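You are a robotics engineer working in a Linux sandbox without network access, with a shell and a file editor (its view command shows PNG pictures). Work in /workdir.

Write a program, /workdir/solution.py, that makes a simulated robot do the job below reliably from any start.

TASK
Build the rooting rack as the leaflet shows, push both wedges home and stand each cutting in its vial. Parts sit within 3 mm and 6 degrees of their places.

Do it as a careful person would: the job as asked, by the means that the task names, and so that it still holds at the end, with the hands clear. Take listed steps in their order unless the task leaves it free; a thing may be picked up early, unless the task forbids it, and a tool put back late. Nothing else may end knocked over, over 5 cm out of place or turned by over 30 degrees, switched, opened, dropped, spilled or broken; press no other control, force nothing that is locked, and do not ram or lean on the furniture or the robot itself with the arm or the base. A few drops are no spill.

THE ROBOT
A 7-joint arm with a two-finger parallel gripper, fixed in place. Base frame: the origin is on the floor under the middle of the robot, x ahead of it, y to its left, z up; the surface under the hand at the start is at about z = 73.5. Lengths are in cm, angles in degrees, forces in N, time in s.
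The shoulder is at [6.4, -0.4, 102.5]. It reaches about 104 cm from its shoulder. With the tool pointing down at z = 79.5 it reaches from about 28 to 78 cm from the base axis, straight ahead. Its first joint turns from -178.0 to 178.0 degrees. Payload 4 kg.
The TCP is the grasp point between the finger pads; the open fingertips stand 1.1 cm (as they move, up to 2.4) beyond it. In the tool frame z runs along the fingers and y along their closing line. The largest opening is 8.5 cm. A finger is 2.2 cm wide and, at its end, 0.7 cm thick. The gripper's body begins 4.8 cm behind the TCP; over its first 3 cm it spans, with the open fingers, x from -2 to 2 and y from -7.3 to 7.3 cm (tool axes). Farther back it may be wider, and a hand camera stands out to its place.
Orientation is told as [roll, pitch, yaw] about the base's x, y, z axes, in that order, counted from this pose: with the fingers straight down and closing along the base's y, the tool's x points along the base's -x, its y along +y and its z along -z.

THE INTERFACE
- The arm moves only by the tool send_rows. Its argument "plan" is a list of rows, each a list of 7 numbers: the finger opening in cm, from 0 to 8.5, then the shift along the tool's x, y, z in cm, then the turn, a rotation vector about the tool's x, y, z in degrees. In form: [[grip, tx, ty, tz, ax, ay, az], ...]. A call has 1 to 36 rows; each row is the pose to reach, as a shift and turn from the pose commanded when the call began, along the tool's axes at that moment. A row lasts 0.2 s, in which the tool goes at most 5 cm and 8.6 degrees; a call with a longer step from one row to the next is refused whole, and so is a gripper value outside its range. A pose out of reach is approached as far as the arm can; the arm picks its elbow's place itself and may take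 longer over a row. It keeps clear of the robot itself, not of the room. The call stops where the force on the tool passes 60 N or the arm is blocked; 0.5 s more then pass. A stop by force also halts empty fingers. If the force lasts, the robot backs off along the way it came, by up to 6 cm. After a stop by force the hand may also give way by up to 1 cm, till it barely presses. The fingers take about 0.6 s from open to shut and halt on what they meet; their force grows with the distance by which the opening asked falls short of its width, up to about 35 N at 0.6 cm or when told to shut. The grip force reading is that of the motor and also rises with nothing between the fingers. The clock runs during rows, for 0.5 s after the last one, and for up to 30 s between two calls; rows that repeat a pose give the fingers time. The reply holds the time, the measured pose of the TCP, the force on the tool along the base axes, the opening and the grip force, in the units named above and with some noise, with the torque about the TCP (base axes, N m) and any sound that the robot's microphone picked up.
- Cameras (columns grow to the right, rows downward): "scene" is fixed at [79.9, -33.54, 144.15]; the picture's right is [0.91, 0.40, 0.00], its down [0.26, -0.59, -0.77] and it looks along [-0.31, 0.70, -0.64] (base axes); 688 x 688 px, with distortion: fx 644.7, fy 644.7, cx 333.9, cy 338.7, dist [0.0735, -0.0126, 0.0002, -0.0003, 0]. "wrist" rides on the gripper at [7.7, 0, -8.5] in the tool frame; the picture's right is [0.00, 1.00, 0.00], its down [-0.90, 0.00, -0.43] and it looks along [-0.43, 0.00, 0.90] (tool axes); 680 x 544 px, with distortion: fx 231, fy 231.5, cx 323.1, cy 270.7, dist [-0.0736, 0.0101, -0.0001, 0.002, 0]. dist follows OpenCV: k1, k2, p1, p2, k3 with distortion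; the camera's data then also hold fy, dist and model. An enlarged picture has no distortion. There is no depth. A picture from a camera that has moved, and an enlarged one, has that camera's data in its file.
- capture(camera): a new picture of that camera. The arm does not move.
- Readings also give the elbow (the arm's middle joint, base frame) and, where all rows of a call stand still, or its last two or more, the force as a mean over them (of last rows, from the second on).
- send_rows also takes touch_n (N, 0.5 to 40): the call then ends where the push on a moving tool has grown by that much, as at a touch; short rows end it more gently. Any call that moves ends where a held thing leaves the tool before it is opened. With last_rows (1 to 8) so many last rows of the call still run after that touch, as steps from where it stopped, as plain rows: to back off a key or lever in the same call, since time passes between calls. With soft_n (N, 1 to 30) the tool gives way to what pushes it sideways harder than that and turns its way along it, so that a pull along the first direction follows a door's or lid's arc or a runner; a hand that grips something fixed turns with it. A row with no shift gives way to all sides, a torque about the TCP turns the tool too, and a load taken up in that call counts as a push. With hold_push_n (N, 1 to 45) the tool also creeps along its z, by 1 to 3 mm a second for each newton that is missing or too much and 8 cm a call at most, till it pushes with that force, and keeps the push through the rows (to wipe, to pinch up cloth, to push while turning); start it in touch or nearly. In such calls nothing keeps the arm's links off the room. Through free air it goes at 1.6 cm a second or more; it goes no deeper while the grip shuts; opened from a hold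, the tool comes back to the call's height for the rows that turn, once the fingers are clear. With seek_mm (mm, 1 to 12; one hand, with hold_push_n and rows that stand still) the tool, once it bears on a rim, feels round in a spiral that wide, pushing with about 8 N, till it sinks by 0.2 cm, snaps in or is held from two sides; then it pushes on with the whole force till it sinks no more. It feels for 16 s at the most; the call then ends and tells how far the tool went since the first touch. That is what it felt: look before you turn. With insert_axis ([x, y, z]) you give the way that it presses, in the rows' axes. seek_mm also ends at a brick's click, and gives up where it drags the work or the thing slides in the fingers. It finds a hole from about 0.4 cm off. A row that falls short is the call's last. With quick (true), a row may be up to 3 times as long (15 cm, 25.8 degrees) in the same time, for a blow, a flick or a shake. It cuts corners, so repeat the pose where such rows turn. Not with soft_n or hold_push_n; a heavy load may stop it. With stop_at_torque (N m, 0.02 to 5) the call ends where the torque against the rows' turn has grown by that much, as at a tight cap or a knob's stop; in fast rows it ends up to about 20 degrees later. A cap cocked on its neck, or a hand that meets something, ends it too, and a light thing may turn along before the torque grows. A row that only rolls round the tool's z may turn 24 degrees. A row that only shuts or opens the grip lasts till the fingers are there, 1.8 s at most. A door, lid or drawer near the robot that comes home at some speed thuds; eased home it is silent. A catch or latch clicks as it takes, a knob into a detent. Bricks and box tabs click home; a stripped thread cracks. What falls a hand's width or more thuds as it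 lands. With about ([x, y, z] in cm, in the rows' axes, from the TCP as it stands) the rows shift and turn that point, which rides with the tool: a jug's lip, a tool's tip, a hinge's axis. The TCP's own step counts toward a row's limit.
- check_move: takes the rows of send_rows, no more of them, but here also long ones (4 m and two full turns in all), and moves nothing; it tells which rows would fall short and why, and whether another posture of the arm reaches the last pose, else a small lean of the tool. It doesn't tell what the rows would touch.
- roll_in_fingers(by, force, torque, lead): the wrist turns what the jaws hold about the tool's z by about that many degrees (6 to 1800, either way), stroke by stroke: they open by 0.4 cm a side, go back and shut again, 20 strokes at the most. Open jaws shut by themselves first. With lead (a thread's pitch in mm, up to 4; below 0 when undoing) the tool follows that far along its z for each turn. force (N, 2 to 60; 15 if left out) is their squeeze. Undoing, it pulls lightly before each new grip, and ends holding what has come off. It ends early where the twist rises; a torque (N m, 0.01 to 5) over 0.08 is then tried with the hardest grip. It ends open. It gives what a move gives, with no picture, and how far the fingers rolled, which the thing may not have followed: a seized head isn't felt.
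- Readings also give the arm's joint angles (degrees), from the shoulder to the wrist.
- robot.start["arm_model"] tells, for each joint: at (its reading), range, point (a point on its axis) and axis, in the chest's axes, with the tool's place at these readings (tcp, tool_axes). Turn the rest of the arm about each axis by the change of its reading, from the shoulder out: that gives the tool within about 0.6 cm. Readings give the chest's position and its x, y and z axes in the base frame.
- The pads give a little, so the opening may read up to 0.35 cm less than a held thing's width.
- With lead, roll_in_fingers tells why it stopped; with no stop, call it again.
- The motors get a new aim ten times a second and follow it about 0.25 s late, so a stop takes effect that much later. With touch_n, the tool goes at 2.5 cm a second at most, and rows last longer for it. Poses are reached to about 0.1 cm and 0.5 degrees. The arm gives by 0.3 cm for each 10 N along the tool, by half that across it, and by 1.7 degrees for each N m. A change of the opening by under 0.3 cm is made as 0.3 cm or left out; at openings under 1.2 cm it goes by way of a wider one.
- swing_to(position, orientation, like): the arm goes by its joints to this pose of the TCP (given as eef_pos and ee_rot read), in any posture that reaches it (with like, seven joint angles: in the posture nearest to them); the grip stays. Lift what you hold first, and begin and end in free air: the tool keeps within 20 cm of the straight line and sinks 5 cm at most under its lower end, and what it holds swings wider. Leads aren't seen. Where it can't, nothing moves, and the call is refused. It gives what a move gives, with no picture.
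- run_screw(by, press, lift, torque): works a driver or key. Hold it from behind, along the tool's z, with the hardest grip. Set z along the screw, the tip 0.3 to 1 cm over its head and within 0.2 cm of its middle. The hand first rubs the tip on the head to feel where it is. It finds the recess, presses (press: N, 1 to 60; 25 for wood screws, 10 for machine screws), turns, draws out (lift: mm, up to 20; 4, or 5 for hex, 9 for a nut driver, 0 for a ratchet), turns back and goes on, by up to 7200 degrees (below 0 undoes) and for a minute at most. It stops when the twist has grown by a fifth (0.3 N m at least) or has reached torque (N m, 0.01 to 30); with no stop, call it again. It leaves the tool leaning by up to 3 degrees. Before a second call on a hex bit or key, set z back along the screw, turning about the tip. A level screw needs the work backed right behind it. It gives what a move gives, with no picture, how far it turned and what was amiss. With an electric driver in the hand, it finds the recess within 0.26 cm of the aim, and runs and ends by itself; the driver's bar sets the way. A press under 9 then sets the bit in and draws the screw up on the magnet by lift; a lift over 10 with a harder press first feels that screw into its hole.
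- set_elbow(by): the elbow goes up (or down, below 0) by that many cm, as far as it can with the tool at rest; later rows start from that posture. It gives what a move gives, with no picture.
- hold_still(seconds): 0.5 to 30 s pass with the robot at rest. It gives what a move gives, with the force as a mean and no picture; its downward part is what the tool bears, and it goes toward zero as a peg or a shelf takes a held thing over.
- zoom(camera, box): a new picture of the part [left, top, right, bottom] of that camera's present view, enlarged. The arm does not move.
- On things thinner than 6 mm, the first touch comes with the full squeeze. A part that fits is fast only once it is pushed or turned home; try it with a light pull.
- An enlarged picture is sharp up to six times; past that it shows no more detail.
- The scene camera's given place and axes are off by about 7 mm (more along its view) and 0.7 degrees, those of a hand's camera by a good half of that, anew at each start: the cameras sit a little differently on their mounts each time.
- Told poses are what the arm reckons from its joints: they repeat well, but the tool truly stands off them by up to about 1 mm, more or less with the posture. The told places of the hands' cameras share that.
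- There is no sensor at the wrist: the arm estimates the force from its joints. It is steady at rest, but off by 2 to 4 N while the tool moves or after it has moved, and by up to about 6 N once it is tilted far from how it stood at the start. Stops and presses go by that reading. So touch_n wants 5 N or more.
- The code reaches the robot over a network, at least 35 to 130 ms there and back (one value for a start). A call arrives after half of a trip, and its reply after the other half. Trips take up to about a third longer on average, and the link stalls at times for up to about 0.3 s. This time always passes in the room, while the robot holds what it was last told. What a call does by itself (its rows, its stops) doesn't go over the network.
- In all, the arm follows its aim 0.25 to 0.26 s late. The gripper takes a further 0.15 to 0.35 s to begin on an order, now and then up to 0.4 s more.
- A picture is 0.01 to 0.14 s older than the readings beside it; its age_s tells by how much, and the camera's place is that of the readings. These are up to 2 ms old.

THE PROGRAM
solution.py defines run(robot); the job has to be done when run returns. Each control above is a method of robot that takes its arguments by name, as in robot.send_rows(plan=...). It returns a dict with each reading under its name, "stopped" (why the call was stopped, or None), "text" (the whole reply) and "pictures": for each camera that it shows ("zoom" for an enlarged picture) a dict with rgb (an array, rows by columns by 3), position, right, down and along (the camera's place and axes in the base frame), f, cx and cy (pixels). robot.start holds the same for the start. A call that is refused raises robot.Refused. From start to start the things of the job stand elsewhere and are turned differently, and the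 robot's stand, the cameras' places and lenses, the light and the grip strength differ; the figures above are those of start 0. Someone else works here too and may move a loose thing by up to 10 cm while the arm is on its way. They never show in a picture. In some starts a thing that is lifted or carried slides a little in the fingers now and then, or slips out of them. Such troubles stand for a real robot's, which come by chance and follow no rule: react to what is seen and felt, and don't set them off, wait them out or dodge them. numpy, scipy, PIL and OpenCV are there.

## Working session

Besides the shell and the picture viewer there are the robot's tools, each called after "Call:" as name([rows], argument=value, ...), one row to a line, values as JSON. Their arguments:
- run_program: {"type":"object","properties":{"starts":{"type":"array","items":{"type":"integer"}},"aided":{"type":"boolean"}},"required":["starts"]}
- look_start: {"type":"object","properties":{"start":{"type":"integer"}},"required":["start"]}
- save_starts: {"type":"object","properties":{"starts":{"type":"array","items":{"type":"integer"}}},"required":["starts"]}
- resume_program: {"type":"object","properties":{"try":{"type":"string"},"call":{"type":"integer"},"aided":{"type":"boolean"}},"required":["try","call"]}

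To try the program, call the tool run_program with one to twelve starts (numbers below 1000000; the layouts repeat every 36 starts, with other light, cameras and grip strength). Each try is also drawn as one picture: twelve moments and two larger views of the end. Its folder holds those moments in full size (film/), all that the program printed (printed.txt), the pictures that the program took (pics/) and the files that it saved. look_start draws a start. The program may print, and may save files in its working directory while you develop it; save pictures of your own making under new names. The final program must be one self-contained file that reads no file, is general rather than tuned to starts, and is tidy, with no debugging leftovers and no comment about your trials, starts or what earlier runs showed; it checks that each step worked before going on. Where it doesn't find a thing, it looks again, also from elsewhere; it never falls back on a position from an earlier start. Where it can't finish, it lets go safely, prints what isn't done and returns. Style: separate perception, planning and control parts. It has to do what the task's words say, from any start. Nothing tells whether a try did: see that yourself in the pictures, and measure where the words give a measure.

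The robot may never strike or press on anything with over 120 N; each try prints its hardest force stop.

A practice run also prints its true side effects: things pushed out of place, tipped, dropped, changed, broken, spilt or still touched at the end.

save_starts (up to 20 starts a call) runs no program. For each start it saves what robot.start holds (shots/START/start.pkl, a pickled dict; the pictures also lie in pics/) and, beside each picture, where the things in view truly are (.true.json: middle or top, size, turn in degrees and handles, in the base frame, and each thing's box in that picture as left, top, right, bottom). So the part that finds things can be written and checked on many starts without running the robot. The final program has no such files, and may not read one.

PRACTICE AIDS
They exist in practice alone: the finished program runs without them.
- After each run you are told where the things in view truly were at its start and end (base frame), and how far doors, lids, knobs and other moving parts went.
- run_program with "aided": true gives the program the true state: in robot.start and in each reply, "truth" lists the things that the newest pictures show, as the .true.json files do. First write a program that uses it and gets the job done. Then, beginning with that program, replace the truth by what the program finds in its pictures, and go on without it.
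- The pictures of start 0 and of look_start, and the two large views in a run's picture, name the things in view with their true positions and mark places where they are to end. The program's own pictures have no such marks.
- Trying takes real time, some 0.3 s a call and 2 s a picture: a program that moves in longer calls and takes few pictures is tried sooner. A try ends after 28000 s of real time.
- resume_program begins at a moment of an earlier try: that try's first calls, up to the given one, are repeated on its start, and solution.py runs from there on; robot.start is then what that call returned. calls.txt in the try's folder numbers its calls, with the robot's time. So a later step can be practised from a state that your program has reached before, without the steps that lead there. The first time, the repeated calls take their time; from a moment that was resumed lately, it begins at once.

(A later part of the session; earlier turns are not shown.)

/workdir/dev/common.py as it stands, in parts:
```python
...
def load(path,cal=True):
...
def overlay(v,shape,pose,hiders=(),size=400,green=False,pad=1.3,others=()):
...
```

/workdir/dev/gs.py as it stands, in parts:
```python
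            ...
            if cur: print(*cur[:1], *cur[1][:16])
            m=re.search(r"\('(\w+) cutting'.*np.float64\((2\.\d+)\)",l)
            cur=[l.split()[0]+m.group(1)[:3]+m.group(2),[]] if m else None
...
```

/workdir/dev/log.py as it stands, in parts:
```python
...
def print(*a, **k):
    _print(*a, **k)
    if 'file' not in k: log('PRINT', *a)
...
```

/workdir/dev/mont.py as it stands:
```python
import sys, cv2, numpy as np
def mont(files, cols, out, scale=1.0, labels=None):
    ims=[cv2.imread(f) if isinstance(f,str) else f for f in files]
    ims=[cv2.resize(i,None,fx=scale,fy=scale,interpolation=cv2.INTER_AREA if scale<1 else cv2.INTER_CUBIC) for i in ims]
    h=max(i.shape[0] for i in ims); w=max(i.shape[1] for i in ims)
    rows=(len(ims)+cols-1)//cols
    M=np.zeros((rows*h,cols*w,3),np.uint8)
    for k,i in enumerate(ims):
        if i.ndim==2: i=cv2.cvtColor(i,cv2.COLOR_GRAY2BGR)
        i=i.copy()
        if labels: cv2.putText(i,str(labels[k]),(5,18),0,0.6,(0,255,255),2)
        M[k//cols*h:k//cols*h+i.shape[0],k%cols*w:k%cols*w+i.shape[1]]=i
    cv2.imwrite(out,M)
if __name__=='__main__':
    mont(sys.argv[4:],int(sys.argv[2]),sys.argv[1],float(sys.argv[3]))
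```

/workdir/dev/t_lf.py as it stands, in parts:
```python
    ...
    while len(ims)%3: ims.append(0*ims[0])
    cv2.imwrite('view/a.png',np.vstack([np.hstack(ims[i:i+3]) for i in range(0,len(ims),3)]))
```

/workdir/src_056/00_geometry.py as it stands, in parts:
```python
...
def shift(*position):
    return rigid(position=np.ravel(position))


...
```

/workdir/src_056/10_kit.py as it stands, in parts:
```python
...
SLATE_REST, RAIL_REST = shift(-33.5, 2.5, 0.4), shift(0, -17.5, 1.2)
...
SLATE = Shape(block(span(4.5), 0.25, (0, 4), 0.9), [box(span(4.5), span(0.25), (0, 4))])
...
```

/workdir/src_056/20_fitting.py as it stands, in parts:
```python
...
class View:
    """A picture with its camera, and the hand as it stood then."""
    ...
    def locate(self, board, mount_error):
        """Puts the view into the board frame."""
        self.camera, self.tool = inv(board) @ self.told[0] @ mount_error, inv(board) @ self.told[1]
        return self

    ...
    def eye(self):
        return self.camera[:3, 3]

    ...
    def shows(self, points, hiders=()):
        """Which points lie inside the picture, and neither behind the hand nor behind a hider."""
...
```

```bash
cd /workdir; cat src/24_finding.py; cat src/34_transfers.py
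```

```text
# ==================================================================================================
# Perception: finding loose parts
# ==================================================================================================

# Ranges of log(green / red), log(blue / green) and log(brightness), all relative to the board.
PALETTE = {"purple": ((-0.8, -0.08), (0.24, 2), (-2, 1)),
           "green": ((0.22, 2), (-2, -0.12), (-2, 1)),
           "red": ((-3, -0.52), (-0.2, 1), (-2, 1)),
           "yellow": ((-0.16, 0.12), (-3, -0.42), (-1, 1)),
           "wood": ((-0.42, -0.14), (-0.6, -0.13), (-0.8, 1)),
           "walnut": ((-0.45, -0.12), (-0.17, 0.18), (-2, -0.12)),
           "slate": ((-0.14, 0.04), (0.06, 0.26), (-2, -0.2))}
BOARD_TILES = [box((x - 0.2, x + 11.2), (y - 0.2, y + 11), (-0.1, 0))
               for x in range(*BOARD_X, 11) for y in np.linspace(*BOARD_Y, 3, endpoint=False)]
LEVELS, CELL = (0.4, 1.0, 1.6, 4.0, 7.0, 10.0), 0.4


def board_colour(views):
    ground = ground_grid(BOARD_X, BOARD_Y, 0, 1.5).reshape(-1, 3)
    return np.median(np.vstack([sample(view.rgb, view.project(ground))[
        view.shows(ground, LANDMARKS.solids)] for view in views]), 0)


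def colour_map(view, colour, reference):
    """How much each pixel is of the colour, from 0 to 1."""
    smooth = cv2.GaussianBlur(view.rgb, (0, 0), 0.7)
    light = np.log((smooth + 4) / (reference + 4), dtype=np.float32)
    hues = light[..., 1] - light[..., 0], light[..., 2] - light[..., 1], light.max(2)
    if colour == "glass":  # a streak that is greener than what lies behind it
        behind = cv2.morphologyEx(hues[0], cv2.MORPH_OPEN, np.ones((51, 51)))
        board = view.silhouette(BOARD_TILES) > view.silhouette([BASE.solids[0].swollen(-0.1)])
        behind[board] = np.maximum(behind[board], 0)
        return np.clip((hues[0] - behind - 0.03) / 0.05, 0, 1) * (hues[0] < 0.3) * (hues[1] > -0.2)
    inside = [np.minimum(hue - low, high - hue) for hue, (low, high) in zip(hues, PALETTE[colour])]
    share = np.clip(0.5 + np.min(inside, 0) / 0.06, 0, 1)
    return np.maximum(share, hues[2] < -1.1) if colour == "walnut" else share  # black in the shade


def ground_height(points):
    return np.where(box(BOARD_X, BOARD_Y, span(99)).distance(points) < 0, 0.0, TABLE_Z)


class Finder:
    """Finds parts in several views: their colours vote for places, their edges settle the pose."""

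    def __init__(self, views, reference, hiders):
        self.views, self.reference = views, reference
        self.tall = [solid for solid in hiders if solid.pose[2, 3] > 2]
        self.ground = ground_grid((-56, 56), (-28, 36), 0, CELL)
        self.ground[..., 2] = ground_height(self.ground)
        self.maps, self.sights, self.layers = {}, {}, {}

    def colour_maps(self, colour):
        if colour not in self.maps:
            self.maps[colour] = [colour_map(view, colour, self.reference) for view in self.views]
        return self.maps[colour]

    def layer(self, colour, level):
        """For each place at a height over the ground, the share of views that show the colour."""
        points = self.ground + level * Z
        if level not in self.sights:
            self.sights[level] = [
                (view.project(points),
                 view.shows(points, self.tall) * np.maximum(0, unit(view.eye - points)[..., 2]))
                for view in self.views]
        if (colour, level) not in self.layers:
            pixels, weights = zip(*self.sights[level])
            votes = sum(weight * sample(image, uv)
                        for image, uv, weight in zip(self.colour_maps(colour), pixels, weights))
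            self.layers[colour, level] = np.float32(votes / (sum(weights) + 0.2))
        return self.layers[colour, level]

    def votes(self, kind, rest, taken):
        """How well the colours agree with the kind resting like this, at each place."""
        reach = CELL * np.ceil((np.abs(apply(rest, kind.shape.skin)[:, :2]).max() + 1.5) / CELL)
        patch, shares = ground_grid(span(reach), span(reach), 0, CELL), []
        for colour, solids in kind.colours:
            depth = np.stack([distance_from(moved(solids, rest), patch + z * Z) for z in LEVELS])
            inside = depth < 0
            around = (depth > 0.4) & (depth < 1.2) & inside.any((1, 2), keepdims=True)
            kernels = np.float32(inside / inside.sum() - 0.7 * around / around.sum())
            shares.append(sum(cv2.filter2D(self.layer(colour, z) * ~taken(z), -1, kernel)
                              for z, kernel in zip(LEVELS, kernels) if kernel.any()))
        return np.prod(np.maximum(shares, 0), 0) ** (1 / len(shares))

    def guesses(self, kind, solids):
        """The poses with most votes, in room that the solids leave free."""
        @lru_cache
        def taken(level):
            points = (self.ground + level * Z).reshape(-1, 1, 3)
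            return clearance(points, solids, 0.3).reshape(self.ground.shape[:2]) < 0.2

        best = []
        for rest in (*kind.rests, *kind.tumbles):
            found, alike = [], kind.turns == 0 and rest[2, 2] > 0.9
            for yaw in [0] if alike else range(0, 360, 12):
                votes = self.votes(kind, turn(Z, yaw) @ rest, taken)
                for _ in range(5 if alike else 1):
                    at = np.unravel_index(np.argmax(votes), votes.shape)
                    found.append((votes[at], shift(self.ground[at]) @ turn(Z, yaw) @ rest))
                    votes[norm(self.ground - self.ground[at], axis=2) < 1.2] = 0
            best += sorted(found, key=lambda guess: -guess[0])[:12 // len(kind.rests)]
        around = 1.2 * np.array([X, -X, Y, -Y])  # at the board's edge, it may rest on either level
        return [(votes, shift((height - ground_height(pose[:3, 3])) * Z) @ pose)
                for votes, pose in best if votes > 0.06
                for height in set(ground_height(pose[:3, 3] + around))]

    def find(self, kind, solids, hiders):
        """The likeliest pose of one more part of the kind, and how sure that is."""
        best = None, 0.0
        for _ in range(4):
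            for votes, guess in self.guesses(kind, solids):
                pose, support = settle_pose(self.views, kind, guess, 0.35, 6, hiders)
                if support * votes ** 0.25 > best[1]:
                    best = pose, support * votes ** 0.25
                solids = solids + moved(kind.shape.solids, guess)  # this place has had its turn
            if best[1] > 0.35:
                break
        return best

    def near(self, kind, pose, hiders):
        """The same for a part that may be close to a given pose, resting or not."""
        spread = 0.3, 0.3, 0.3, 4, 4, 4 if kind.turns else 0
        pose, support = fit_pose(self.views, kind.shape, pose, spread, hiders)
        share = colour_share(self.views, Part(kind, pose), self.reference, hiders)
        return pose, support * (0.6 if share < 0.1 else 1)

    def discount(self, colour, solids):
        """Keeps what is known to be there from voting for something else."""
        for view, image in zip(self.views, self.colour_maps(colour)):
            image[view.silhouette([solid.swollen(0.2) for solid in solids]) > 0] *= 0.3
        self.layers = {key: layer for key, layer in self.layers.items() if key[0] != colour}


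def settle_pose(views, kind, pose, reach, yaw, hiders):
    """Fits a resting part that is expected within a reach and a yaw of the given pose."""
    (height, tilt), axis = kind.slack, pose[:3, 2]
    upright = abs(axis[2]) > 0.9
    axes = frame((pose @ kind.shape.solids[0].pose)[:3, 3], Z, pose[:3, 0] if upright else axis)
    spread = np.array([reach, reach, height, tilt, tilt, yaw], float)
    if kind.turns == 0:
        spread[5 if upright else 3] = 0
    pose, support = fit_pose(views, kind.shape, pose, spread, hiders, axes, guesses=40)
    body = apply(pose, kind.shape.solids[0].skin(0.3))
    sunk = ground_height(body.mean(0)) - body[:, 2].min()
    if height and sunk > 0.05:  # a single camera judges distance poorly
        spread[2] = 0
        return fit_pose(views, kind.shape, shift(sunk * Z) @ pose, spread, hiders, axes, guesses=40)
    return pose, support


def other_rests(kind, pose):
    """The poses that can be mistaken for this one from afar: any rest, at the same place."""
    middle, level_axis = kind.shape.skin.mean(0), pose[:3, np.argmin(np.abs(pose[2, :3]))]
    place = apply(pose, middle) * (1, 1, 0)
    for rest, yaw in itertools.product((*kind.rests, *kind.tumbles), range(0, 360, 90)):
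        turned = turn(Z, bearing(level_axis) + yaw) @ rest
        yield shift(place + ground_height(place) * Z - apply(turned, middle) * (1, 1, 0)) @ turned


def right_way_round(views, pose, hiders):
    """How much better the ends of a vial fit than they would the other way round."""
    spread = 0.08, 0.08, 0.15, 0.4, 0.4, 0
    as_is, reversed_ = (fit_pose(views, VIAL_ENDS, way, spread, hiders, way @ shift(5.5 * Z))[1]
                        for way in (pose, pose @ END_FOR_END))
    return np.nan_to_num(as_is - reversed_)


def held_pose(views, shape, expected, pads, hiders):
    """Fits a gripped part, which may have slid along the pads and swung between them."""
    def fit(pose, reach, swing, **search):
        return fit_pose(views, shape, pose, (reach, 0.1, reach, 0.3, swing, 0.3), hiders, pads,
                        **search)

    def refined(pose):
        pose, support = fit(pose, 0.12, 1, trust=100)
        count = sum(len(visible_pieces(view, shape, pose, hiders)) for view in views)
        return np.nan_to_num(support - 0.28) * count, support, pose

    def bar(*rivals):  # the less plausible a pose, the more it has to show
        return 3 + 1.25 * max(0, *(rival[0] for rival in rivals))

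    still, eased = refined(expected), refined(fit(expected, 0.25, 3, trust=30)[0])
    best, needed = eased if eased[0] > bar(still) else still, bar(still, eased)
    for swing, slide, aside in itertools.product((0, -15, 15, -30, 30, -48, 48), (0, 0.8, 1.6),
                                                 (0, -0.7, 0.7)):
        if swing and (aside or best[1] > 0.62):
            continue
        start = pads @ shift(aside, 0, slide) @ turn(Y, swing) @ inv(pads) @ expected
        other = refined(fit(start, 0.5, 8, trust=15, guesses=300)[0])
        away = norm(apply(other[2], shape.skin) - apply(expected, shape.skin), axis=1).max()
        slid = (other[2] @ inv(expected) @ pads - pads)[:3, 3]  # things slide downwards
        astray = max(0, norm(slid[:2]) - 0.3) + max(0, slid[2] - 0.15)
        merit = other[0] - gap(other[2], expected)[1] / 8 - 8 * astray
        if merit > needed and away > 0.3:
            best, needed = other, merit
    return best[2], best[1]


def colour_share(views, part, reference, hiders):
    """How much of the place where a part should be shows its colour; NaN if that is out of view."""
    colour, solids = part.kind.colours[0]
    core = np.vstack([solid.swollen(-0.5 * solid.half).skin(0.4) for solid in solids])
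    points = apply(part.pose, core)
    shares = np.concatenate([sample(colour_map(view, colour, reference), view.project(points))[
        view.shows(points, hiders)] for view in views])
    return shares.mean() if len(shares) > 0.6 * len(points) else np.nan


# ==================================================================================================
# Planning: grasps and transfers
# ==================================================================================================

PLAY = 1.2          # by so much the fingers open wider than a part
LOCKED = 3.0        # the width across a cheek and the head of a wedge that is home
REGRASP = 8.0       # the cost of putting a part down and taking it up again
AWKWARD = 9.0       # the cost from which a transfer is better made in two stages


@lru_cache(maxsize=None)
def hand_sweep(width):
    """The room that the hand takes up, open and shut on a part of this width."""
    shut = hand_skin(width)
    return np.vstack([hand_skin(width + PLAY), shut[shut[:, 2] > -3]]) if width else shut


def purchase(kind, tools, width):
    """For each tool pose, the area of the part that the ends of the pads cover."""
    pad = np.array([(x, 0, fingertip(width) - back)
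                    for x in np.arange(-1.05, 1.1, 0.1) for back in np.arange(0.05, 2, 0.1)])
    return 0.01 * (distance_from(kind.shape.solids, carried(tools, pad)) < 0).sum(1)


@lru_cache(maxsize=None)
def grasps_of(kind):
    """The tool poses in the part's frame that fit round it, with their widths and costs."""
    grasps = []
    for pinch in kind.pinches:
        square = unit(np.cross(pinch.across, Z if pinch.across[2] == 0 else X))
        tools, costs = [], []
        for angle, side, (rank, depth) in itertools.product(
                range(0, 360, 10), (1, -1), enumerate(pinch.depths)):
            z = turn(pinch.across, angle)[:3, :3] @ square
            tools.append(frame(pinch.centre + (depth - fingertip(pinch.width)) * z, z,
                               side * np.cross(pinch.across, z)))
            costs.append(pinch.cost + 0.5 * rank)
        skin = hand_sweep(pinch.width)
        pads = (skin[:, 2] > -1.5) & (np.abs(skin[:, 1]) < pinch.width / 2 + 0.2)
        room = clearance(carried(np.array(tools), skin[~pads]), kind.shape.solids, 0.3)
        costs = costs + 6 * np.maximum(0, 1 - purchase(kind, np.array(tools), pinch.width) / 0.7)
        grasps += [(tool, pinch.width, cost)
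                   for tool, cost, free in zip(tools, costs, room > 0.12) if free]
    return tuple(map(np.array, zip(*grasps)))


@dataclass
class Transfer:
    """A way of taking a part to a goal."""
    part: Part
    grasp: np.ndarray       # the tool in the part's frame
    width: float
    goal: np.ndarray
    pick: np.ndarray        # the arm's postures at either end
    place: np.ndarray
    cost: float
    seat: Seat = None       # None for a move that only puts the part somewhere else
    is_retreat: bool = False


@dataclass
class Nudge:
    """A way of pushing a part that cannot be gripped where it lies, with the fingers shut."""
    part: Part
    tool: np.ndarray        # where the push starts, in the part's frame
    posture: np.ndarray
    stroke: np.ndarray      # how the tool moves from there
    goal: np.ndarray        # roughly where that takes the part


def first(options):
    """The first of the options that is not None, if any."""
    return next(filter(None, options), None)


def hover_height(tools, width):
    """How far over each tool pose the hand is clear of everything loose."""
    tips = np.array([(x, 0, fingertip(width)) for x in span(1.1)])
    return np.maximum(4.0, ABOVE_VIALS - carried(tools, tips)[..., 2].min(1))


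class Planner:
    """Chooses grasps, and the moves that have to come first where a part cannot go directly."""

    def __init__(self, arm, bench):
        self.arm, self.bench = arm, bench
        self.shunned = []   # tool poses at which the hand has been hindered
        self.staged = set()  # parts that have been put down again to spare the arm an awkward move

    @property
    def kinematics(self):
        return self.arm.kinematics

    def stations(self, tools, widths, without, entry=None):
        """The posture for each tool pose and what it costs; infinite where the hand cannot be.

        With an entry the pose is one of letting go: the hand comes that way and draws back.
        """
        postures, costs = np.zeros((len(tools), 7)), np.full(len(tools), np.inf)
        tilt = np.degrees(np.arccos(np.clip(-tools[:, 2, 2], -1, 1)))
        mishaps = sum(((np.abs(tools - pose) < (0.25, 0.25, 0.25, 1.5)).all((1, 2))
                       for pose in self.shunned), np.zeros(len(tools)))
        ways, skew, shortfall = [(0 * Z, 0)], 0.3, 1.0
        if entry is not None:
            ways, skew, shortfall = [*ways, (entry / 2, 0), (entry, 0), (0 * Z, 3)], 1.0, 0.1
        usable = (tilt < 82) & (np.abs(tools[:, 2, 1]) < skew) & (mishaps < 3)
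        solids = self.bench.solids(*without)
        for width in set(widths):
            at, skin = np.flatnonzero(usable & (widths == width)), hand_sweep(width)
            room = np.ones(len(at))
            for offset, back in ways:
                if len(at):
                    poses = shift(offset) @ tools[at] @ shift(0, 0, -back)
                    room = np.minimum(room, self.room(poses, skin, without))
                    at, room = at[room > 0.2], room[room > 0.2]
            if not len(at):
                continue
            postures[at], valid = self.kinematics.solve(tools[at])
            above = tools[at].copy()
            above[:, :3, 3] += (hover_height(above, width)[:, None] * Z if entry is None
                                else entry + 3 * Z)
            q, reached = self.kinematics.follow(above, postures[at], 6, tolerance=shortfall)
            valid &= (reached & (np.abs(q - postures[at]).max(1) < 40)
                      & (arm_clearance(self.kinematics, postures[at], solids) > 0.5))
            cost = (4 * (1 - room) ** 2 + (tilt[at] / 50) ** 2 + (tilt[at] / 70) ** 10
                    + self.kinematics.strain(postures[at]) + self.kinematics.strain(q)
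                    + 2 * mishaps[at])
            costs[at] = np.where(valid, cost, np.inf)
        return postures, costs

    def room(self, tools, skin, without):
        """The hand's clearance; the ground and the rack are better known than the rest."""
        points, bench = carried(tools, skin), self.bench
        return np.min([np.interp(clearance(points, bench.GROUND, 0.4), (0, 0.2, 0.4), (0, 0.2, 1)),
                       2.5 * clearance(points, bench.rack(*without), 0.4),
                       clearance(points, bench.clutter(*without), 1.0)], 0)

    def swing_cost(self, starts, ends):
        """Grows with the joints' travel, and as the hand strays from over the board on the way."""
        midway = (starts + ends) / 2
        return np.abs(ends - starts).max(1) / 200 + straying(self.kinematics, midway) / 4

    def vacant(self, goals, part, *ignored):
        """Those of the goals at which the part would meet nothing loose."""
        strays = [solid for other in self.bench.loose() if other not in (part, *ignored)
                  for solid in other.solids]
        return goals[clearance(carried(goals, part.kind.shape.skin), strays) > 0.5]

    def transfers(self, part, goals, entry, ignored=()):
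        """The ways of taking a part to one of the goals with a single grasp, best first."""
        grasps, widths, costs = grasps_of(part.kind)
        without = part, *ignored
        goals = self.vacant(goals, *without)
        picks, pick_costs = self.stations(part.pose @ grasps, widths, without)
        ranked = [k for k in np.argsort(costs + pick_costs) if np.isfinite(pick_costs[k])]
        found = []
        while ranked and len(goals):
            if found and min(t.cost for t in found) < (costs + pick_costs)[ranked[0]] + 1.5:
                break
            batch, ranked = np.split(ranked, [max(8, 500 // len(goals))])
            k, j = np.array(list(itertools.product(batch, range(len(goals))))).T
            places, place_costs = self.stations(goals[j] @ grasps[k], widths[k], without, entry)
            total = (costs + pick_costs)[k] + place_costs + self.swing_cost(picks[k], places)
            found += [Transfer(part, grasps[k[i]], widths[k[i]], goals[j[i]], picks[k[i]],
                               places[i], total[i]) for i in np.flatnonzero(np.isfinite(total))]
            ranked = list(ranked)
        return sorted(found, key=lambda transfer: transfer.cost)

    def free_spots(self, part, rest):
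        """Poses for setting a part down on the board, well away from the work still to come."""
        places = ground_grid((-40, 40), (-20, 4), 0, 2.0).reshape(-1, 3)
        centred = shift(-apply(rest, part.kind.shape.skin.mean(0)) * (1, 1, 0)) @ rest
        things = [s for s in self.bench.solids(part) if s not in self.bench.GROUND]
        waiting = self.bench.loose(CHEEKS, SLATES, RAILS, WEDGES, VIALS)
        needed = BASE.solids + [s for other in waiting if other is not part for s in other.solids]
        stretch = norm((places - self.kinematics.shoulder)[:, :2], axis=1)
        merit = (0.5 * np.minimum(distance_from(needed, places + Z), 10)
                 + 0.4 * np.minimum(distance_from(OFF_TABLE, places), 12)
                 - 0.3 * np.abs(stretch - 50).clip(10))
        spots = []
        for yaw in range(0, 360, 30):
            poses = np.array([shift(place) @ turn(Z, yaw) @ centred for place in places])
            points = carried(poses, part.kind.shape.skin[::3])
            room = clearance(points, things, 4.0)
            inside = box(BOARD_X, BOARD_Y, span(99)).distance(points).max(1) < -1.0
            score = np.where(inside & (room > 0.8), merit + room, -np.inf)
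            for _ in range(2):
                best = np.argmax(score)
                if np.isfinite(score[best]):
                    spots.append(poses[best])
                score[norm(places - places[best], axis=1) < 8] = -np.inf
        return np.array(spots).reshape(-1, 4, 4)

    def aside(self, part, depth=1):
        """A transfer that gets a part out of the way, or first one that hinders this."""
        rest = max(part.kind.rests, key=lambda rest: rest[2, :3] @ part.pose[2, :3])
        spots = self.free_spots(part, rest)
        spots = spots[norm(spots[:, :3, 3] - part.pose[:3, 3], axis=1) > 6]
        return (first(self.transfers(part, spots, Z))
                or (self.clearing(part, spots, Z, depth - 1) if depth and len(spots) else None))

    def blockers(self, part, goals, entry):
        """The loose things that have to make way before a part can go to one of the goals."""
        ends = np.array([part.points.mean(0), goals[0, :3, 3]])
        away = {other: distance_from(other.solids, ends).min()
                for other in self.bench.known(VIALS, WEDGES, *CUTTINGS.values())
                if other is not part}
        suspects = [other for other in sorted(away, key=away.get)[:4] if away[other] < 14]
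        enough = []
        if not suspects or not self.transfers(part, goals, entry, suspects):
            return
        for count in range(1, len(suspects) + 1):
            for group in itertools.combinations(suspects, count):
                is_least = not any(smaller.issubset(group) for smaller in enough)
                if is_least and self.transfers(part, goals, entry, group):
                    enough.append(set(group))
                    yield from group

    def clearing(self, part, goals, entry, depth=1):
        """A transfer that takes away something loose that is in the way."""
        return first(self.aside(other, depth) for other in self.blockers(part, goals, entry))

    def staging(self, part, goals, entry):
        """The first of the transfers that take a part to a goal by way of putting it down."""
        grasps, widths, costs = grasps_of(part.kind)

        def costs_at(poses, entry=None):
            return np.array([self.stations(pose @ grasps, widths, [part], entry)[1]
                             for pose in poses])

        at_start, goals = costs_at([part.pose]), self.vacant(goals, part)
        spots = np.concatenate([self.free_spots(part, rest) for rest in part.kind.rests])
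        if np.isinf(at_start).all() or not len(spots) or not len(goals):
            return None
        at_spot, onward = costs_at(spots), costs_at(goals, entry).min(0)
        for _ in range(3):  # what remains to do from each spot, and with each grasp
            remains = (at_spot + costs + onward).min(1)
            onward = np.minimum(onward, (at_spot + REGRASP + remains[:, None]).min(0))
        total = (at_start + costs + at_spot).min(1) + remains
        ways = ((move.cost + remains[k], move) for k in np.argsort(total) if total[k] < np.inf
                for move in self.transfers(part, spots[[k]], Z)[:1])
        return min(itertools.islice(ways, 8), key=lambda way: way[0], default=(0, None))[1]

    def pressing(self, seat, part):
        """The tool pose and posture in which the fingers hold a wedge's head against its cheek."""
        tips = np.array([frame((-0.7, 0, 0.95 + 0.6 * abs(lean)), lean * Y - Z, side * Y)
                         for lean in np.linspace(-0.6, 0.6, 9) for side in (1, -1)])
        tools = self.bench.base @ seat.pose @ tips @ shift(0, 0, -fingertip(LOCKED))
        postures, costs = self.stations(tools, np.full(len(tools), LOCKED + 2), [part])
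        best = np.argmin(costs + np.abs(postures - self.arm.joints).max(1) / 400)
        return (tools[best], postures[best]) if costs[best] < np.inf else None

    def pushers(self, part, middle, way):
        """Poses of the shut hand just behind a part that is to be pushed one way."""
        poses, backed = [], np.array([shift(-back * way) for back in np.arange(0.8, 4, 0.2)])
        outward = unit((middle - self.kinematics.shoulder) * (1, 1, 0))
        for side, lean in itertools.product(range(0, 360, 90), (0, 0.15, 0.4)):
            tip = frame(middle + 0.4 * Z, lean * outward - Z, heading(bearing(way) + side))
            tools = backed @ tip @ shift(0, 0, -fingertip(0))
            clear = clearance(carried(tools, hand_skin(0)), part.solids) > 0.14
            poses += [tools[np.argmax(clear)]] if clear.any() else []
        return np.array(poses).reshape(-1, 4, 4)

    def nudging(self, part):
        """A push that gets a part to where the fingers fit round it."""
        shape, (grasps, widths, costs) = part.kind.shape, grasps_of(part.kind)
        body = part.solids[0].pose[:3, 3]
        things = [solid for solid in self.bench.solids(part) if solid not in self.bench.GROUND]
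        along = bearing(apply(part.pose, np.ptp(shape.skin, axis=0) ** 4) - part.pose[:3, 3])
        best = np.inf, None
        for angle, distance in itertools.product(range(0, 360, 30), (2.0, 3.5, 5.0)):
            way = heading(along + angle)
            path = np.array([shift(d * way) @ part.pose for d in np.linspace(0, distance, 6)])
            room = clearance(carried(path, shape.skin), things)
            jam = max(0, min(room[0], 0) - room.min())
            tools = self.pushers(part, body, way)
            if jam > 0.8 or not len(tools):
                continue
            jam += max(0, -clearance(carried(path, shape.solids[0].skin(0.5)), things).min())
            shut, stroke = np.zeros(len(tools)), (distance + 0.3) * way
            postures, start_costs = self.stations(tools, shut, [part])
            cost = start_costs + self.stations(shift(stroke) @ tools, shut, [part])[1]
            k = np.argmin(cost)
            cost = cost[k] + 0.3 * distance + 6 * jam + abs(np.sin(np.radians(angle)))
            if cost < best[0]:
                cost += (costs + self.stations(path[-1] @ grasps, widths, [part])[1]).min()
            if cost < best[0]:
                best = cost, Nudge(part, inv(part.pose) @ tools[k], postures[k], stroke, path[-1])
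        return best[1]

    def next_move(self, seat):
        """The next transfer or nudge towards filling the seat; None if there is none."""
        parts, goals = self.bench.known(seat.kind), seat.goals(self.bench.base)
        parts.sort(key=lambda part: norm(part.pose[:3, 3] - goals[0, :3, 3]))
        direct, moves = [], (first(self.transfers(part, goals, seat.entry)) for part in parts)
        for move in filter(None, moves):
            direct.append(replace(move, seat=seat))
            if move.cost < AWKWARD or move.part in self.staged:
                return direct[-1]
        if direct:
            move = min(direct, key=lambda move: move.cost)
            self.staged.add(move.part)
            staging = self.staging(move.part, goals, seat.entry)
            return staging if staging and staging.cost < move.cost - 3 else move
        blockers = (other for part in parts for other in self.blockers(part, goals, seat.entry))
        return (first(helper(part, goals, seat.entry)
                      for helper in (self.clearing, self.staging) for part in parts)
                or first(self.nudging(part) for part in itertools.chain(blockers, parts)
                         if part.kind is not VIALS))

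    def onward(self, move, goals=None, drop=0.0):
        """The best way on with the grasp that the hand has; None if there is none."""
        if goals is None:
            goals = move.seat.goals(self.bench.base) if move.seat else move.goal[None]
        tools, entry = shift(drop * Z) @ goals @ move.grasp, move.seat.entry if move.seat else Z
        places, costs = self.stations(tools, np.full(len(goals), move.width), [move.part], entry)
        best = np.argmin(costs + 2 * self.swing_cost(self.arm.joints, places))
        return replace(move, goal=goals[best], place=places[best]) if costs[best] < np.inf else None

    def retreat(self, move):
        """A way of putting down the part in the hand; at a pinch, back where it was taken up."""
        back = replace(move, seat=None, goal=move.part.hints[0], place=move.pick, is_retreat=True)
        spots = np.concatenate([self.free_spots(move.part, rest) for rest in move.part.kind.rests])
        return first(self.onward(back, spots, drop) for drop in (0, 0.8, 1.6) if len(spots)) or back
```

```bash
cd /workdir; for r in 050_start13 054_start110 050_start11 050_start14 055_start562 055_start872 054_start474 050_start15 053_start0 054_start372; do echo "== $r"; cat runs/$r/printed.txt | uniq -c | tail -8 | cut -c1-120; grep -B3 "PRINT.*slipped out" runs/$r/log.txt | grep -v " fit\| share\| held" | sed 's/np.float64//g; s/array//g; s/  */ /g' | cut -c1-150; done
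```

```text
== 050_start13
      1 top rail: the top rail has slid in the fingers
      1 vial 3: the vial is not where it was
      1 vial 3: the vial has slid in the fingers
      1 green cutting: it stirred in the fingers
      1 green cutting: the green cutting cannot be made out in the fingers
      1 yellow cutting: it stirred in the fingers
      1 Not done: nothing
      1 calls 800 real 1392 t 1084.1
#121 send_ n2 {'touch_n': 8.0} t183 [-33.55 2.47 4.69] F [ 1.6 -0.2 1. ] g 1.72 0.1 
#122 send_ n2 t185 [-33.55 2.48 4.71] F [ 1.5 -0. 1.1] g 0.48 41.8 
#123 send_ n3 t186 [-33.59 2.5 6.31] F [-0.1 0.2 -0.6] g 0.56 0.0 
#123 PRINT slate: it slipped out of the fingers
== 054_start110
      1 left cheek: something close by is not where it was
      1 slate: it slipped out of the fingers
      1 vial 1: something close by is not where it was
      1 vial 4: it slipped out of the fingers
      1 Not done: nothing
      1 calls 702 real 1346 t 993.1
#125 send_ n2 {'touch_n': 8.0} t198 [-35.76 2.43 4.67] F [ 0.1 -0.2 -0.3] g 1.73 0.1 
#126 send_ n2 t200 [-35.81 2.47 4.73] F [-0.1 -0.3 -0.3] g 0.49 22.5 
#127 send_ n3 t201 [-35.72 2.53 6.25] F [-0.6 -0.4 -0.6] g 0.52 0.0 
#127 PRINT slate: it slipped out of the fingers
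--
#463 send_ n2 t651 [-38.11 -14.29 11.08] F [-1. -0.1 0.8] g 2.72 20.7 
#464 send_ n4 t652 [-38.16 -14.26 12.55] F [-1.1 -0.8 -0.8] g 2.68 21.0 
#465 PRINT vial 4: it slipped out of the fingers
== 050_start11
      1 red cutting: it stirred in the fingers
      1 red cutting: the red cutting lies otherwise than it seemed
      1 red cutting: it stirred in the fingers
      1 yellow cutting: it stirred in the fingers
      1 yellow cutting: the yellow cutting has slid in the fingers
      1 yellow cutting: it stirred in the fingers
      1 Not done: nothing
      1 calls 993 real 1668 t 1457.2
#34 send_ n2 t81 [-22.5 1.45 9.02] F [-0. 1.3 2.2] g 1.21 29.3 
#35 send_ n4 t82 [-22.52 1.42 10.51] F [0.5 0.9 0. ] g 1.21 29.1 
#36 PRINT left cheek: it slipped out of the fingers
== 050_start14
      1 top rail: it slipped out of the fingers
      1 vial 4: it slipped out of the fingers
      1 purple cutting: it stirred in the fingers
     15 purple cutting: no purple cutting is to be had
      1 Giving up: the purple cutting could not be fitted.
      1 Not done: purple cutting, green cutting, red cutting, yellow cutting
      1 calls 797 real 1373 t 1269.0
#138 send_ n2 t194 [ 0.02 -17.49 2.88] F [-0.6 -0.6 1.4] g 5.02 23.7 
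#139 send_ n4 t196 [ 0.04 -17.54 4.38] F [-0.8 -0.8 -1.7] g 5.02 23.4 
#140 PRINT top rail: it slipped out of the fingers
--
#412 send_ n2 t571 [-35.47 -19.37 11.03] F [-0.8 -0.1 0.6] g 2.77 23.9 
#413 send_ n4 t573 [-35.46 -19.37 12.58] F [-1.5 -0.1 -1. ] g 2.77 23.8 
#414 PRINT vial 4: it slipped out of the fingers
== 055_start562
      1 left cheek: it slipped out of the fingers
      1 right cheek: the cheek is not where it was
      1 vial 2: the vial is not where it was
      1 Not done: nothing
      1 calls 817 real 1816 t 1218.5
#35 send_ n3 t87 [-22.32 1.34 10.53] F [ 0.2 -0.1 -0.1] g 1.21 19.8 
#36 send_ n4 t88 [-22.31 1.31 21.31] F [ 0.7 1. -0.9] g 1.21 19.7 
#37 PRINT left cheek: it slipped out of the fingers
== 055_start872
      1 top rail: it slipped out of the fingers
      1 Not done: nothing
      1 calls 818 real 1853 t 1273.7
#301 send_ n2 t565 [ 0.01 -17.55 2.84] F [ 1.4 -0. 3.5] g 4.99 28.7 
#302 send_ n4 t566 [ 0. -17.58 4.33] F [ 1.2 0.9 -2.6] g 4.99 28.8 
#303 PRINT top rail: it slipped out of the fingers
== 054_start474
      1 left wedge: the wedge is not where it was
      1 left wedge: the wedge lies otherwise than it seemed
      1 left wedge: the wedge was not gripped
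      7 left wedge: the wedge lies otherwise than it seemed
      1 left wedge: the wedge was not gripped
      1 Giving up: the left wedge could not be fitted.
      1 Not done: left wedge, right wedge, vial 1, vial 2, vial 3, vial 4, purple cutting, green cutting, red cutting, y
      1 calls 631 real 1805 t 1488.3
#147 send_ n2 t208 [ -0.39 -17.48 2.8 ] F [1. 0.7 1.5] g 4.99 32.7 
#148 send_ n3 t209 [ -0.41 -17.46 4.32] F [ 0.9 0.2 -1.3] g 4.99 32.3 
#149 PRINT top rail: it slipped out of the fingers
--
#304 swing n0 t548 [-53.44 -8.55 18.38] F [-1.1 -0.8 0.7] g 1.2 34.1 
#304 REFUSED swing_to it found no way there; nothing moved
#305 PRINT left wedge: it slipped out of the fingers
== 050_start15
      1 right cheek: it stirred in the fingers
      1 vial 2: the vial lies otherwise than it seemed
      6 vial 2: the vial would not go in
      1 vial 2: it slipped out of the fingers
      1 vial 2: the vial would not go in
      1 Giving up: the vial 2 could not be fitted.
      1 Not done: vial 2, vial 3, vial 4, purple cutting, green cutting, red cutting, yellow cutting
      1 calls 1102 real 2449 t 1717.2
#973 send_ n2 t1495 [29.97 0.03 11.03] F [-0.1 0.8 1.4] g 2.66 22.0 
#974 send_ n3 t1496 [29.89 0.09 12.6 ] F [-0.2 -0.6 0. ] g 2.66 21.6 
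#975 PRINT vial 2: it slipped out of the fingers
== 053_start0
      1 vial 2: it slipped out of the fingers
      1 vial 2: the vial has slid in the fingers
      1 vial 4: the vial lies otherwise than it seemed
      1 vial 4: the vial is not where it was
      1 vial 4: the vial has slid in the fingers
      1 Not done: nothing
      1 calls 719 real 1429 t 983.0
#336 send_ n2 t431 [-40.39 -3.84 11. ] F [ 1.4 -1. 0.6] g 2.8 31.1 
#337 send_ n3 t432 [-40.38 -3.88 12.54] F [-0.4 0.4 -0.3] g 2.8 31.1 
#338 PRINT vial 2: it slipped out of the fingers
== 054_start372
      1 vial 1: it slipped out of the fingers
      1 vial 2: the vial has slid in the fingers
      2 vial 3: the vial has slid in the fingers
      1 Not done: nothing
      1 calls 757 real 1625 t 1114.6
#303 send_ n2 t423 [-21.3 7.46 10.98] F [ 0.9 -2.3 0.4] g 2.79 23.2 
#304 send_ n4 t424 [-21.35 7.46 12.47] F [ 0.7 -2.7 0. ] g 2.79 22.5 
#305 PRINT vial 1: it slipped out of the fingers
```

```bash
cd /workdir; cat src/40_control.py src/32_paths.py
```

```text
# ==================================================================================================
# Control
# ==================================================================================================

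class Setback(Exception):
    """A step did not work out; the job looks again and retries."""


class Hindered(Setback):
    """The hand could not get to where it was meant to go."""


class GiveUp(Exception):
    """The job cannot be finished."""


class Arm:
    """Moves the hand and takes pictures, all in the board frame."""

    def __init__(self, robot):
        self.robot, self.reading, self.opening = robot, robot.start, 8.5
        self.hold = None    # "firm" or "light" while something is carried
        self.mount_errors = {"wrist": np.eye(4), "scene": np.eye(4)}
        self.told_aim, self.readings = told_tool(robot.start), 1
        self.set_board(np.eye(4))

    def set_board(self, board):
        start = self.robot.start
        chest = rigid(np.transpose(start["chest axes"]), start["chest position"])
        self.board, self.kinematics = board, Kinematics(start["arm_model"], inv(board) @ chest)

    @property
    def tool(self):
        return inv(self.board) @ told_tool(self.reading)

    @property
    def aim(self):
        """The pose last commanded, from which the next rows count."""
        return inv(self.board) @ self.told_aim

    @property
    def joints(self):
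        return np.array(self.reading["joint angles"])

    @property
    def width(self):
        return self.reading["grip_width"]

    @property
    def feels_something(self):
        return self.width > 0.15 and self.reading["grasp_force"] > 0.35

    def locate(self, view):
        return view.locate(self.board, self.mount_errors[view.name])

    def view(self, picture, camera):
        return self.locate(View(picture, camera, self.reading))

    def look(self, camera="wrist"):
        return self.view(self.robot.capture(camera=camera)["pictures"][camera], camera)

    def zoom(self, view, points):
        """An enlarged picture of the part of the present view in which the points lie."""
        uv = np.clip(view.project(points), 0, view.size)
        low, high = uv.min(0), uv.max(0)
        half = np.clip((0.55 * (high - low) / view.size).max(), 0.085, 0.5) * view.size
        middle = np.clip((low + high) / 2, half, view.size - half)
        bounds = [int(edge) for edge in (*(middle - half), *(middle + half))]
        picture = self.robot.zoom(camera=view.name, box=bounds)["pictures"]["zoom"]
        return self.view(picture, view.name)

    def note(self, reading, expected, may_touch=False):
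        """Takes in a reading; tells whether the move ended at a touch."""
        self.reading, stopped = reading, reading["stopped"]
        lag = untwist(inv(expected) @ told_tool(reading))  # poses scatter, so the aim is averaged
        self.readings = 1 if norm(lag[:3]) > 0.2 or norm(lag[3:]) > 1 else min(self.readings + 1, 6)
        self.told_aim = expected @ twist(lag / self.readings)
        if self.hold == "firm" and not self.feels_something:
            raise Setback("it slipped out of the fingers")
        if stopped and not may_touch:
            raise Hindered(f"the arm was {stopped}")
        return bool(stopped)

    def send(self, steps, **options):
        plan = [[float(self.opening), *map(float, step)] for step in steps]
        reading = self.robot.send_rows(plan=plan, **options)
        return self.note(reading, self.told_aim @ twist(steps[-1]),
                         may_touch="touch_n" in options or not np.any(steps))

    def trace(self, poses, stride=4.0, **options):
        """Takes the tool through closely spaced poses; tells whether it ended at a touch."""
        poses = list(poses)
        while poses:
            origin, steps = inv(self.aim), [np.zeros(6)]
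            while poses and len(steps) < 30 and norm(steps[-1][3:]) < 130:
                step = untwist(origin @ poses.pop(0))
                change = step - steps[-1]
                count = int(max(norm(change[:3]) / stride, norm(change[3:]) / 8.2)) + 1
                steps += list(np.linspace(steps[-1], step, count + 1)[1:])
            if self.send(steps[1:], **options):
                return True
        return False

    def glide(self, goal, stride=2.0, **options):
        """Moves in a straight line."""
        start = self.aim
        step = untwist(inv(start) @ goal)
        count = int(max(norm(step[:3]) / stride, norm(step[3:]) / 5)) + 1
        return self.trace([start @ twist(step * (k + 1) / count) for k in range(count)], **options)

    def grip(self, opening):
        self.opening, self.hold = opening, None
        self.send([np.zeros(6)] * 2)

    def grip_gently(self, width):
        """Shuts on a soft thing by one least step from just clear of it.

        Jaws that go on from a touch, or that are held well short of their aim, bite hard.
        """
        for clear in width + np.array([0.045] * 5 + [0.0, -0.08]):
            self.grip(width + 0.6)
            self.grip(clear + 0.045)
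            if self.width > clear:
                self.grip(min(self.width, self.opening) - 0.2)
                if self.reading["grasp_force"] > 0.8:
                    return

    def swing(self, posture, splits=3):
        """Goes by the joints, in halves where the whole way is refused."""
        told = self.board @ self.kinematics.forward(posture[None])[0][0]
        angles = Rotation.from_matrix(told[:3, :3] @ FINGERS_DOWN).as_euler("xyz", degrees=True)
        try:
            self.note(self.robot.swing_to(position=told[:3, 3].tolist(), like=posture.tolist(),
                                          orientation=angles.tolist()), told)
        except self.robot.Refused:
            if np.abs(posture - self.joints).max() < 30 or not splits:
                self.trace(self.kinematics.forward(between(self.joints, posture))[0])
            else:
                self.swing((self.joints + posture) / 2, splits - 1)
                self.swing(posture, splits - 1)

    def travel(self, posture, points, solids):
        """Takes the arm to a posture, keeping the points (tool frame) clear of the solids."""
        route = plan_route(self.kinematics, self.joints, posture, points, solids, self.hold)
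        if route is None:
            raise Hindered("no free way for the arm")
        for stage in route:
            change = np.abs(stage - self.joints)
            if change[[0, 2, 4, 6]].max() > 20:
                self.swing(stage)
            elif change.max() > 0.5:
                self.trace(self.kinematics.forward(between(self.joints, stage))[0])


def clearance(points, solids, most=2.0):
    """For each set of points, its least distance from the solids, up to a cap."""
    least = np.full(len(points), most)
    owner, points = np.repeat(np.arange(len(points)), points.shape[1]), points.reshape(-1, 3)
    low, high = points.min(0), points.max(0)
    for solid in solids:
        centre, reach = solid.pose[:3, 3], np.abs(solid.pose[:3, :3]) @ solid.half + most
        if (centre + reach > low).all() and (centre - reach < high).all():
            near = np.flatnonzero(points[:, 2] < centre[2] + reach[2])
            for axis in (0, 1):
                near = near[np.abs(points[near, axis] - centre[axis]) < reach[axis]]
            np.minimum.at(least, owner[near], solid.distance(points[near]))
    return least


def carried(poses, points):
    """The points, given in the tool frame, at each of the tool's poses."""
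    return points @ poses[:, :3, :3].transpose(0, 2, 1) + poses[:, None, :3, 3]


def arm_clearance(kinematics, q, solids):
    """How far forearm and wrist stay from the solids."""
    poses, joints, _ = kinematics.forward(q)
    wrist = joints[:, 5, None]
    ends = np.stack([joints[:, 3], poses[:, :3, 3] - 22 * poses[:, :3, 2]], 1)
    spine = np.hstack([wrist + share * (ends - wrist) for share in (0, 0.3, 0.6, 1)])
    return clearance(spine, solids, 8.0) - 5.5


def straying(kinematics, q):
    """How far the hand is from where a thing that slips out of it stays on the board."""
    return box(BOARD_X, BOARD_Y, (-30, 25)).distance(kinematics.forward(q)[0][:, :3, 3]).clip(0)


def between(*postures):
    """Closely spaced postures along straight lines in joint space."""
    legs = [np.linspace(a, b, int(np.abs((b - a) * (2, 2, 1, 2, 1, 1, 1)).max() / 6) + 2)[1:]
            for a, b in zip(postures, postures[1:])]
    return np.vstack(legs)


def waypoints(kinematics, ends):
    """Postures that a route may pass: its ends, the same raised, and some strewn in between."""
    random, poses, found = np.random.default_rng(0), kinematics.forward(ends)[0], [ends]
    inward = unit((kinematics.shoulder - poses[:, :3, 3]) * (1, 1, 0))
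    for rise in (2, 4, 7, 11, 16, 22):
        raised = shift(rise * Z) @ poses
        above, reached = kinematics.follow(raised, found[-1])
        raised[~reached, :3, 3] += 0.4 * rise * inward[~reached]
        found.append(kinematics.follow(raised, above)[0])
    strewn = (ends[0] + random.random((60, 1)) * (ends[1] - ends[0]) + (0, -20, 0, 5, 0, 0, 0)
              + random.normal(size=(60, 7)) * (10, 12, 0, 12, 15, 15, 15))
    return np.vstack([*found, strewn[kinematics.allowed(strewn)]])


def plan_route(kinematics, start, goal, points, solids, is_loaded):
    """Postures to pass from start to goal that keep the points (tool frame) clear; or None."""
    ends = kinematics.forward(np.array([start, goal]))[0]
    tight = clearance(carried(ends, points), solids, 3.0) - 0.2
    if tight[1] < -0.2:
        return None

    def clear(postures):
        tools = kinematics.forward(postures)[0]
        away = norm(tools[:, None, :3, 3] - ends[:, :3, 3], axis=2)
        needed = np.minimum(2.8, (tight + 0.15 * np.maximum(0, away - 3)).min(1))
        return ((clearance(carried(tools, points), solids, 3.0) >= needed)
                & (arm_clearance(kinematics, postures, solids) > 0))

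    nodes = waypoints(kinematics, np.array([start, goal]))
    nodes = np.vstack([nodes[:2], nodes[2:][clear(nodes[2:])]])
    lengths = 15 + norm((nodes - nodes[:, None]) * (2, 2, 1, 1.5, 0.7, 0.7, 0.4), axis=2)
    if is_loaded:
        for share in (0, 0.25, 0.5, 0.75, 1):
            passed = (share * nodes + (1 - share) * nodes[:, None]).reshape(-1, 7)
            lengths += 5 * straying(kinematics, passed).reshape(lengths.shape)
    passable = lru_cache(None)(lambda a, b: clear(between(nodes[a], nodes[b])).all())
    while True:
        toward_goal, path = dijkstra(lengths, indices=1, return_predecessors=True)[1], [0]
        if toward_goal[0] < 0:
            return None
        while path[-1] != 1:
            path.append(toward_goal[path[-1]])
        blocked = next((leg for leg in zip(path, path[1:]) if not passable(*leg)), None)
        if blocked is None:
            return nodes[path[1:]]
        lengths[blocked] = lengths[blocked[::-1]] = np.inf


def leaning(position, side, lean):
    """A tool pose with the camera towards a bearing and the fingers leaning away from it."""
    return frame(position, -Z - np.tan(np.radians(lean)) * heading(side), heading(side))


def lookout(kinematics, tool, points, solids):
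    """The posture that comes nearest to a tool pose, raised where something tall stands."""
    goals = np.array([shift(rise * Z) @ tool for rise in range(0, 20, 2)])
    q = np.clip(kinematics.solve(goals)[0], kinematics.low, kinematics.high)
    q = kinematics.follow(goals, q)[0]
    return q[np.argmax(clearance(carried(kinematics.forward(q)[0], points), solids, 3.0))]
```

```bash
cd /workdir; grep -n "PRINT\|found\|PLAN\|SEATED" runs/055_start562/log.txt | sed 's/np.float64//g; s/array//g; s/  */ /g' | cut -c1-170 | sed -n 11,30p; echo; grep -h "not where it was" runs/0[345]*/printed.txt | sed 's/^[^:]*: //' | sort | uniq -c
```

```text
26:#25 PLAN left cheek ('cheek', ([-22.5 , 1.5 , 1.36]), '>', ([-13.8, 0. , 2. ]), True, (1.2), 10, 10, (0.1))
47:#37 PRINT left cheek: it slipped out of the fingers
75:#59 found cheek (([-20.98, 8.04, -0.3 ]), ([0.38, 0.92, 0. ])) 0.45
80:#59 PLAN left cheek ('cheek', ([22.5 , 1.5 , 1.36]), '>', ([-13.8, 0. , 2. ]), True, (1.2), 0, 0, (0.2))
125:#92 SEATED left cheek [0.04 0.18]
129:#93 PLAN right cheek ('cheek', ([-20.98, 8.04, -0.3 ]), '>', ([ 10.58, -10. , 0.6 ]), False, (5.4), 20, 20, (5.8))
145:#101 PRINT right cheek: the cheek is not where it was
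170:#121 found cheek (([-20.8 , 7.85, 0.6 ]), ([0.39, 0.92, 0. ])) 0.44
173:#121 PLAN right cheek ('cheek', ([-20.76, 7.77, 0.7 ]), '>', ([ 10.58, -10. , 0.6 ]), False, (5.4), 25, 30, (5.6))
202:#143 PLAN right cheek ('cheek', ([ 10.58, -10. , 0.6 ]), '>', ([13.8, 0. , 2. ]), True, (5.4), 30, 60, (6.9))
251:#178 SEATED right cheek [0.02 0.07]
255:#179 PLAN slate ('vial', ([-30.7 , 6.27, 0. ]), '>', ([ 36., -12., 0.]), False, (2.8), 20, 20, (0.6))
279:#199 PLAN slate ('slate', ([-33.5, 2.5, 0.4]), '>', ([ 0. , -3.5, 0.8]), True, (0.5), 30, 30, (2.5))
376:#269 SEATED slate [0.14 0.44]
380:#270 PLAN top rail ('top rail', ([ 0. , -17.5, 1.2]), '>', ([0., 0., 8.]), True, (5.0), 10, 10, (0.4))
432:#310 SEATED top rail [0.04 0.14]
436:#311 PLAN left wedge ('wedge', ([ 12.79, -23.36, -0. ]), '>', ([-15.7, 0. , 9. ]), True, (1.2), 0, 0, (0.8))
481:#345 SEATED left wedge [1.78 0.29]
499:#357 SEATED left wedge [0.02 0.04]
501:#357 PLAN right wedge ('wedge', ([-22.29, -3.66, 0. ]), '>', ([-13.48, -14. , 0. ]), False, (4.4), 10, 10, (10.1))

     10 something close by is not where it was
      2 the cheek is not where it was
      1 the green cutting is not where it was
      1 the purple cutting is not where it was
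      1 the red cutting is not where it was
      1 the slate is not where it was
     24 the vial is not where it was
     14 the wedge is not where it was
```

```bash
cd /workdir; cat > dev/t_x.py <<'EOF'
from common import *
import json
pc=pickle.load(open('runs/056_start1126/piccalls.pkl','rb'))
files=sorted((f for f in os.listdir('runs/056_start1126/pics') if f.endswith('.png') and not f.startswith('000')),key=lambda f:int(f.split('_')[0]))
d=pickle.load(open('runs/056_start1126/state313.pkl','rb'))
ims=[]
for c,fn in zip(pc,files):
    if (333<c<400 or 94<c<110):
        j=json.load(open('runs/056_start1126/pics/'+fn.replace('.png','.json')))
        im=cv2.imread('runs/056_start1126/pics/'+fn)
        name='scene' if j['position'][2]>135 else 'wrist'
        v=View(dict(j,rgb=im[...,::-1]),name,dict(ee_rot=[0,0,0],eef_pos=[0,0,0],grip_width=8)).locate(d['board'],d['mount'][name])
        p=shift(-28.3,3.5,1.2) if c>300 else SLATE_REST
        if v.shows(p[None,:3,3]+2*Z)[0] and (c<300 or v.eye[1]>8 and norm(v.eye-[-30,2.5,3])<50):
            ims.append(overlay(v,SLATE,p,size=300,pad=1.5)); print(c,v.eye)
print(len(ims)); ims=ims[:12]
while len(ims)%4: ims.append(ims[0]*0)
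cv2.imwrite('view/a.png',np.vstack([np.hstack(ims[i:i+4]) for i in range(0,len(ims),4)]))
EOF
dev/py dev/t_x.py; ls exp dev
```

```text
98 [-39.42   2.16  25.48]
99 [-39.41   2.22  25.48]
101 [-39.33   2.17  17.59]
102 [-39.33   2.17  17.58]
374 [-37.33  10.76  34.55]
5
dev:
brief.sh
build.sh
cal10.pkl
common.py
ed.py
g4.py
gf.py
gs.py
hj.py
hs.py
lg
log.py
m1.py
m2.py
m3.py
meas.py
mont.py
mv.py
py
rs.py
sh.py
show.py
show2.py
showlog.py
st.py
stops.py
t1.py
t_b.py
t_board.py
t_cal.py
t_cork.py
t_cs.py
t_dbg.py
t_find.py
t_fl.py
t_h.py
t_h0.py
t_h2.py
t_j.py
t_lf.py
t_mv.py
t_plan.py
t_plan2.py
t_rack.py
t_rand.py
t_rv.py
t_s.py
t_sc.py
t_sl.py
t_sm.py
t_stray.py
t_top.py
t_tour.py
t_v.py
t_v2.py
t_v3.py
t_vh.py
t_w.py
t_w2.py
t_wh.py
t_x.py
t_y.py
tab.py
wf.py

exp:
e1.py
e2.py
e3.py
e4.py
e5.py
e6.py
e7.py
e8.py
e9.py
g.py
g2.py
g3.py
h.py
lib0.py
probe.py
r.py
v1.py
```

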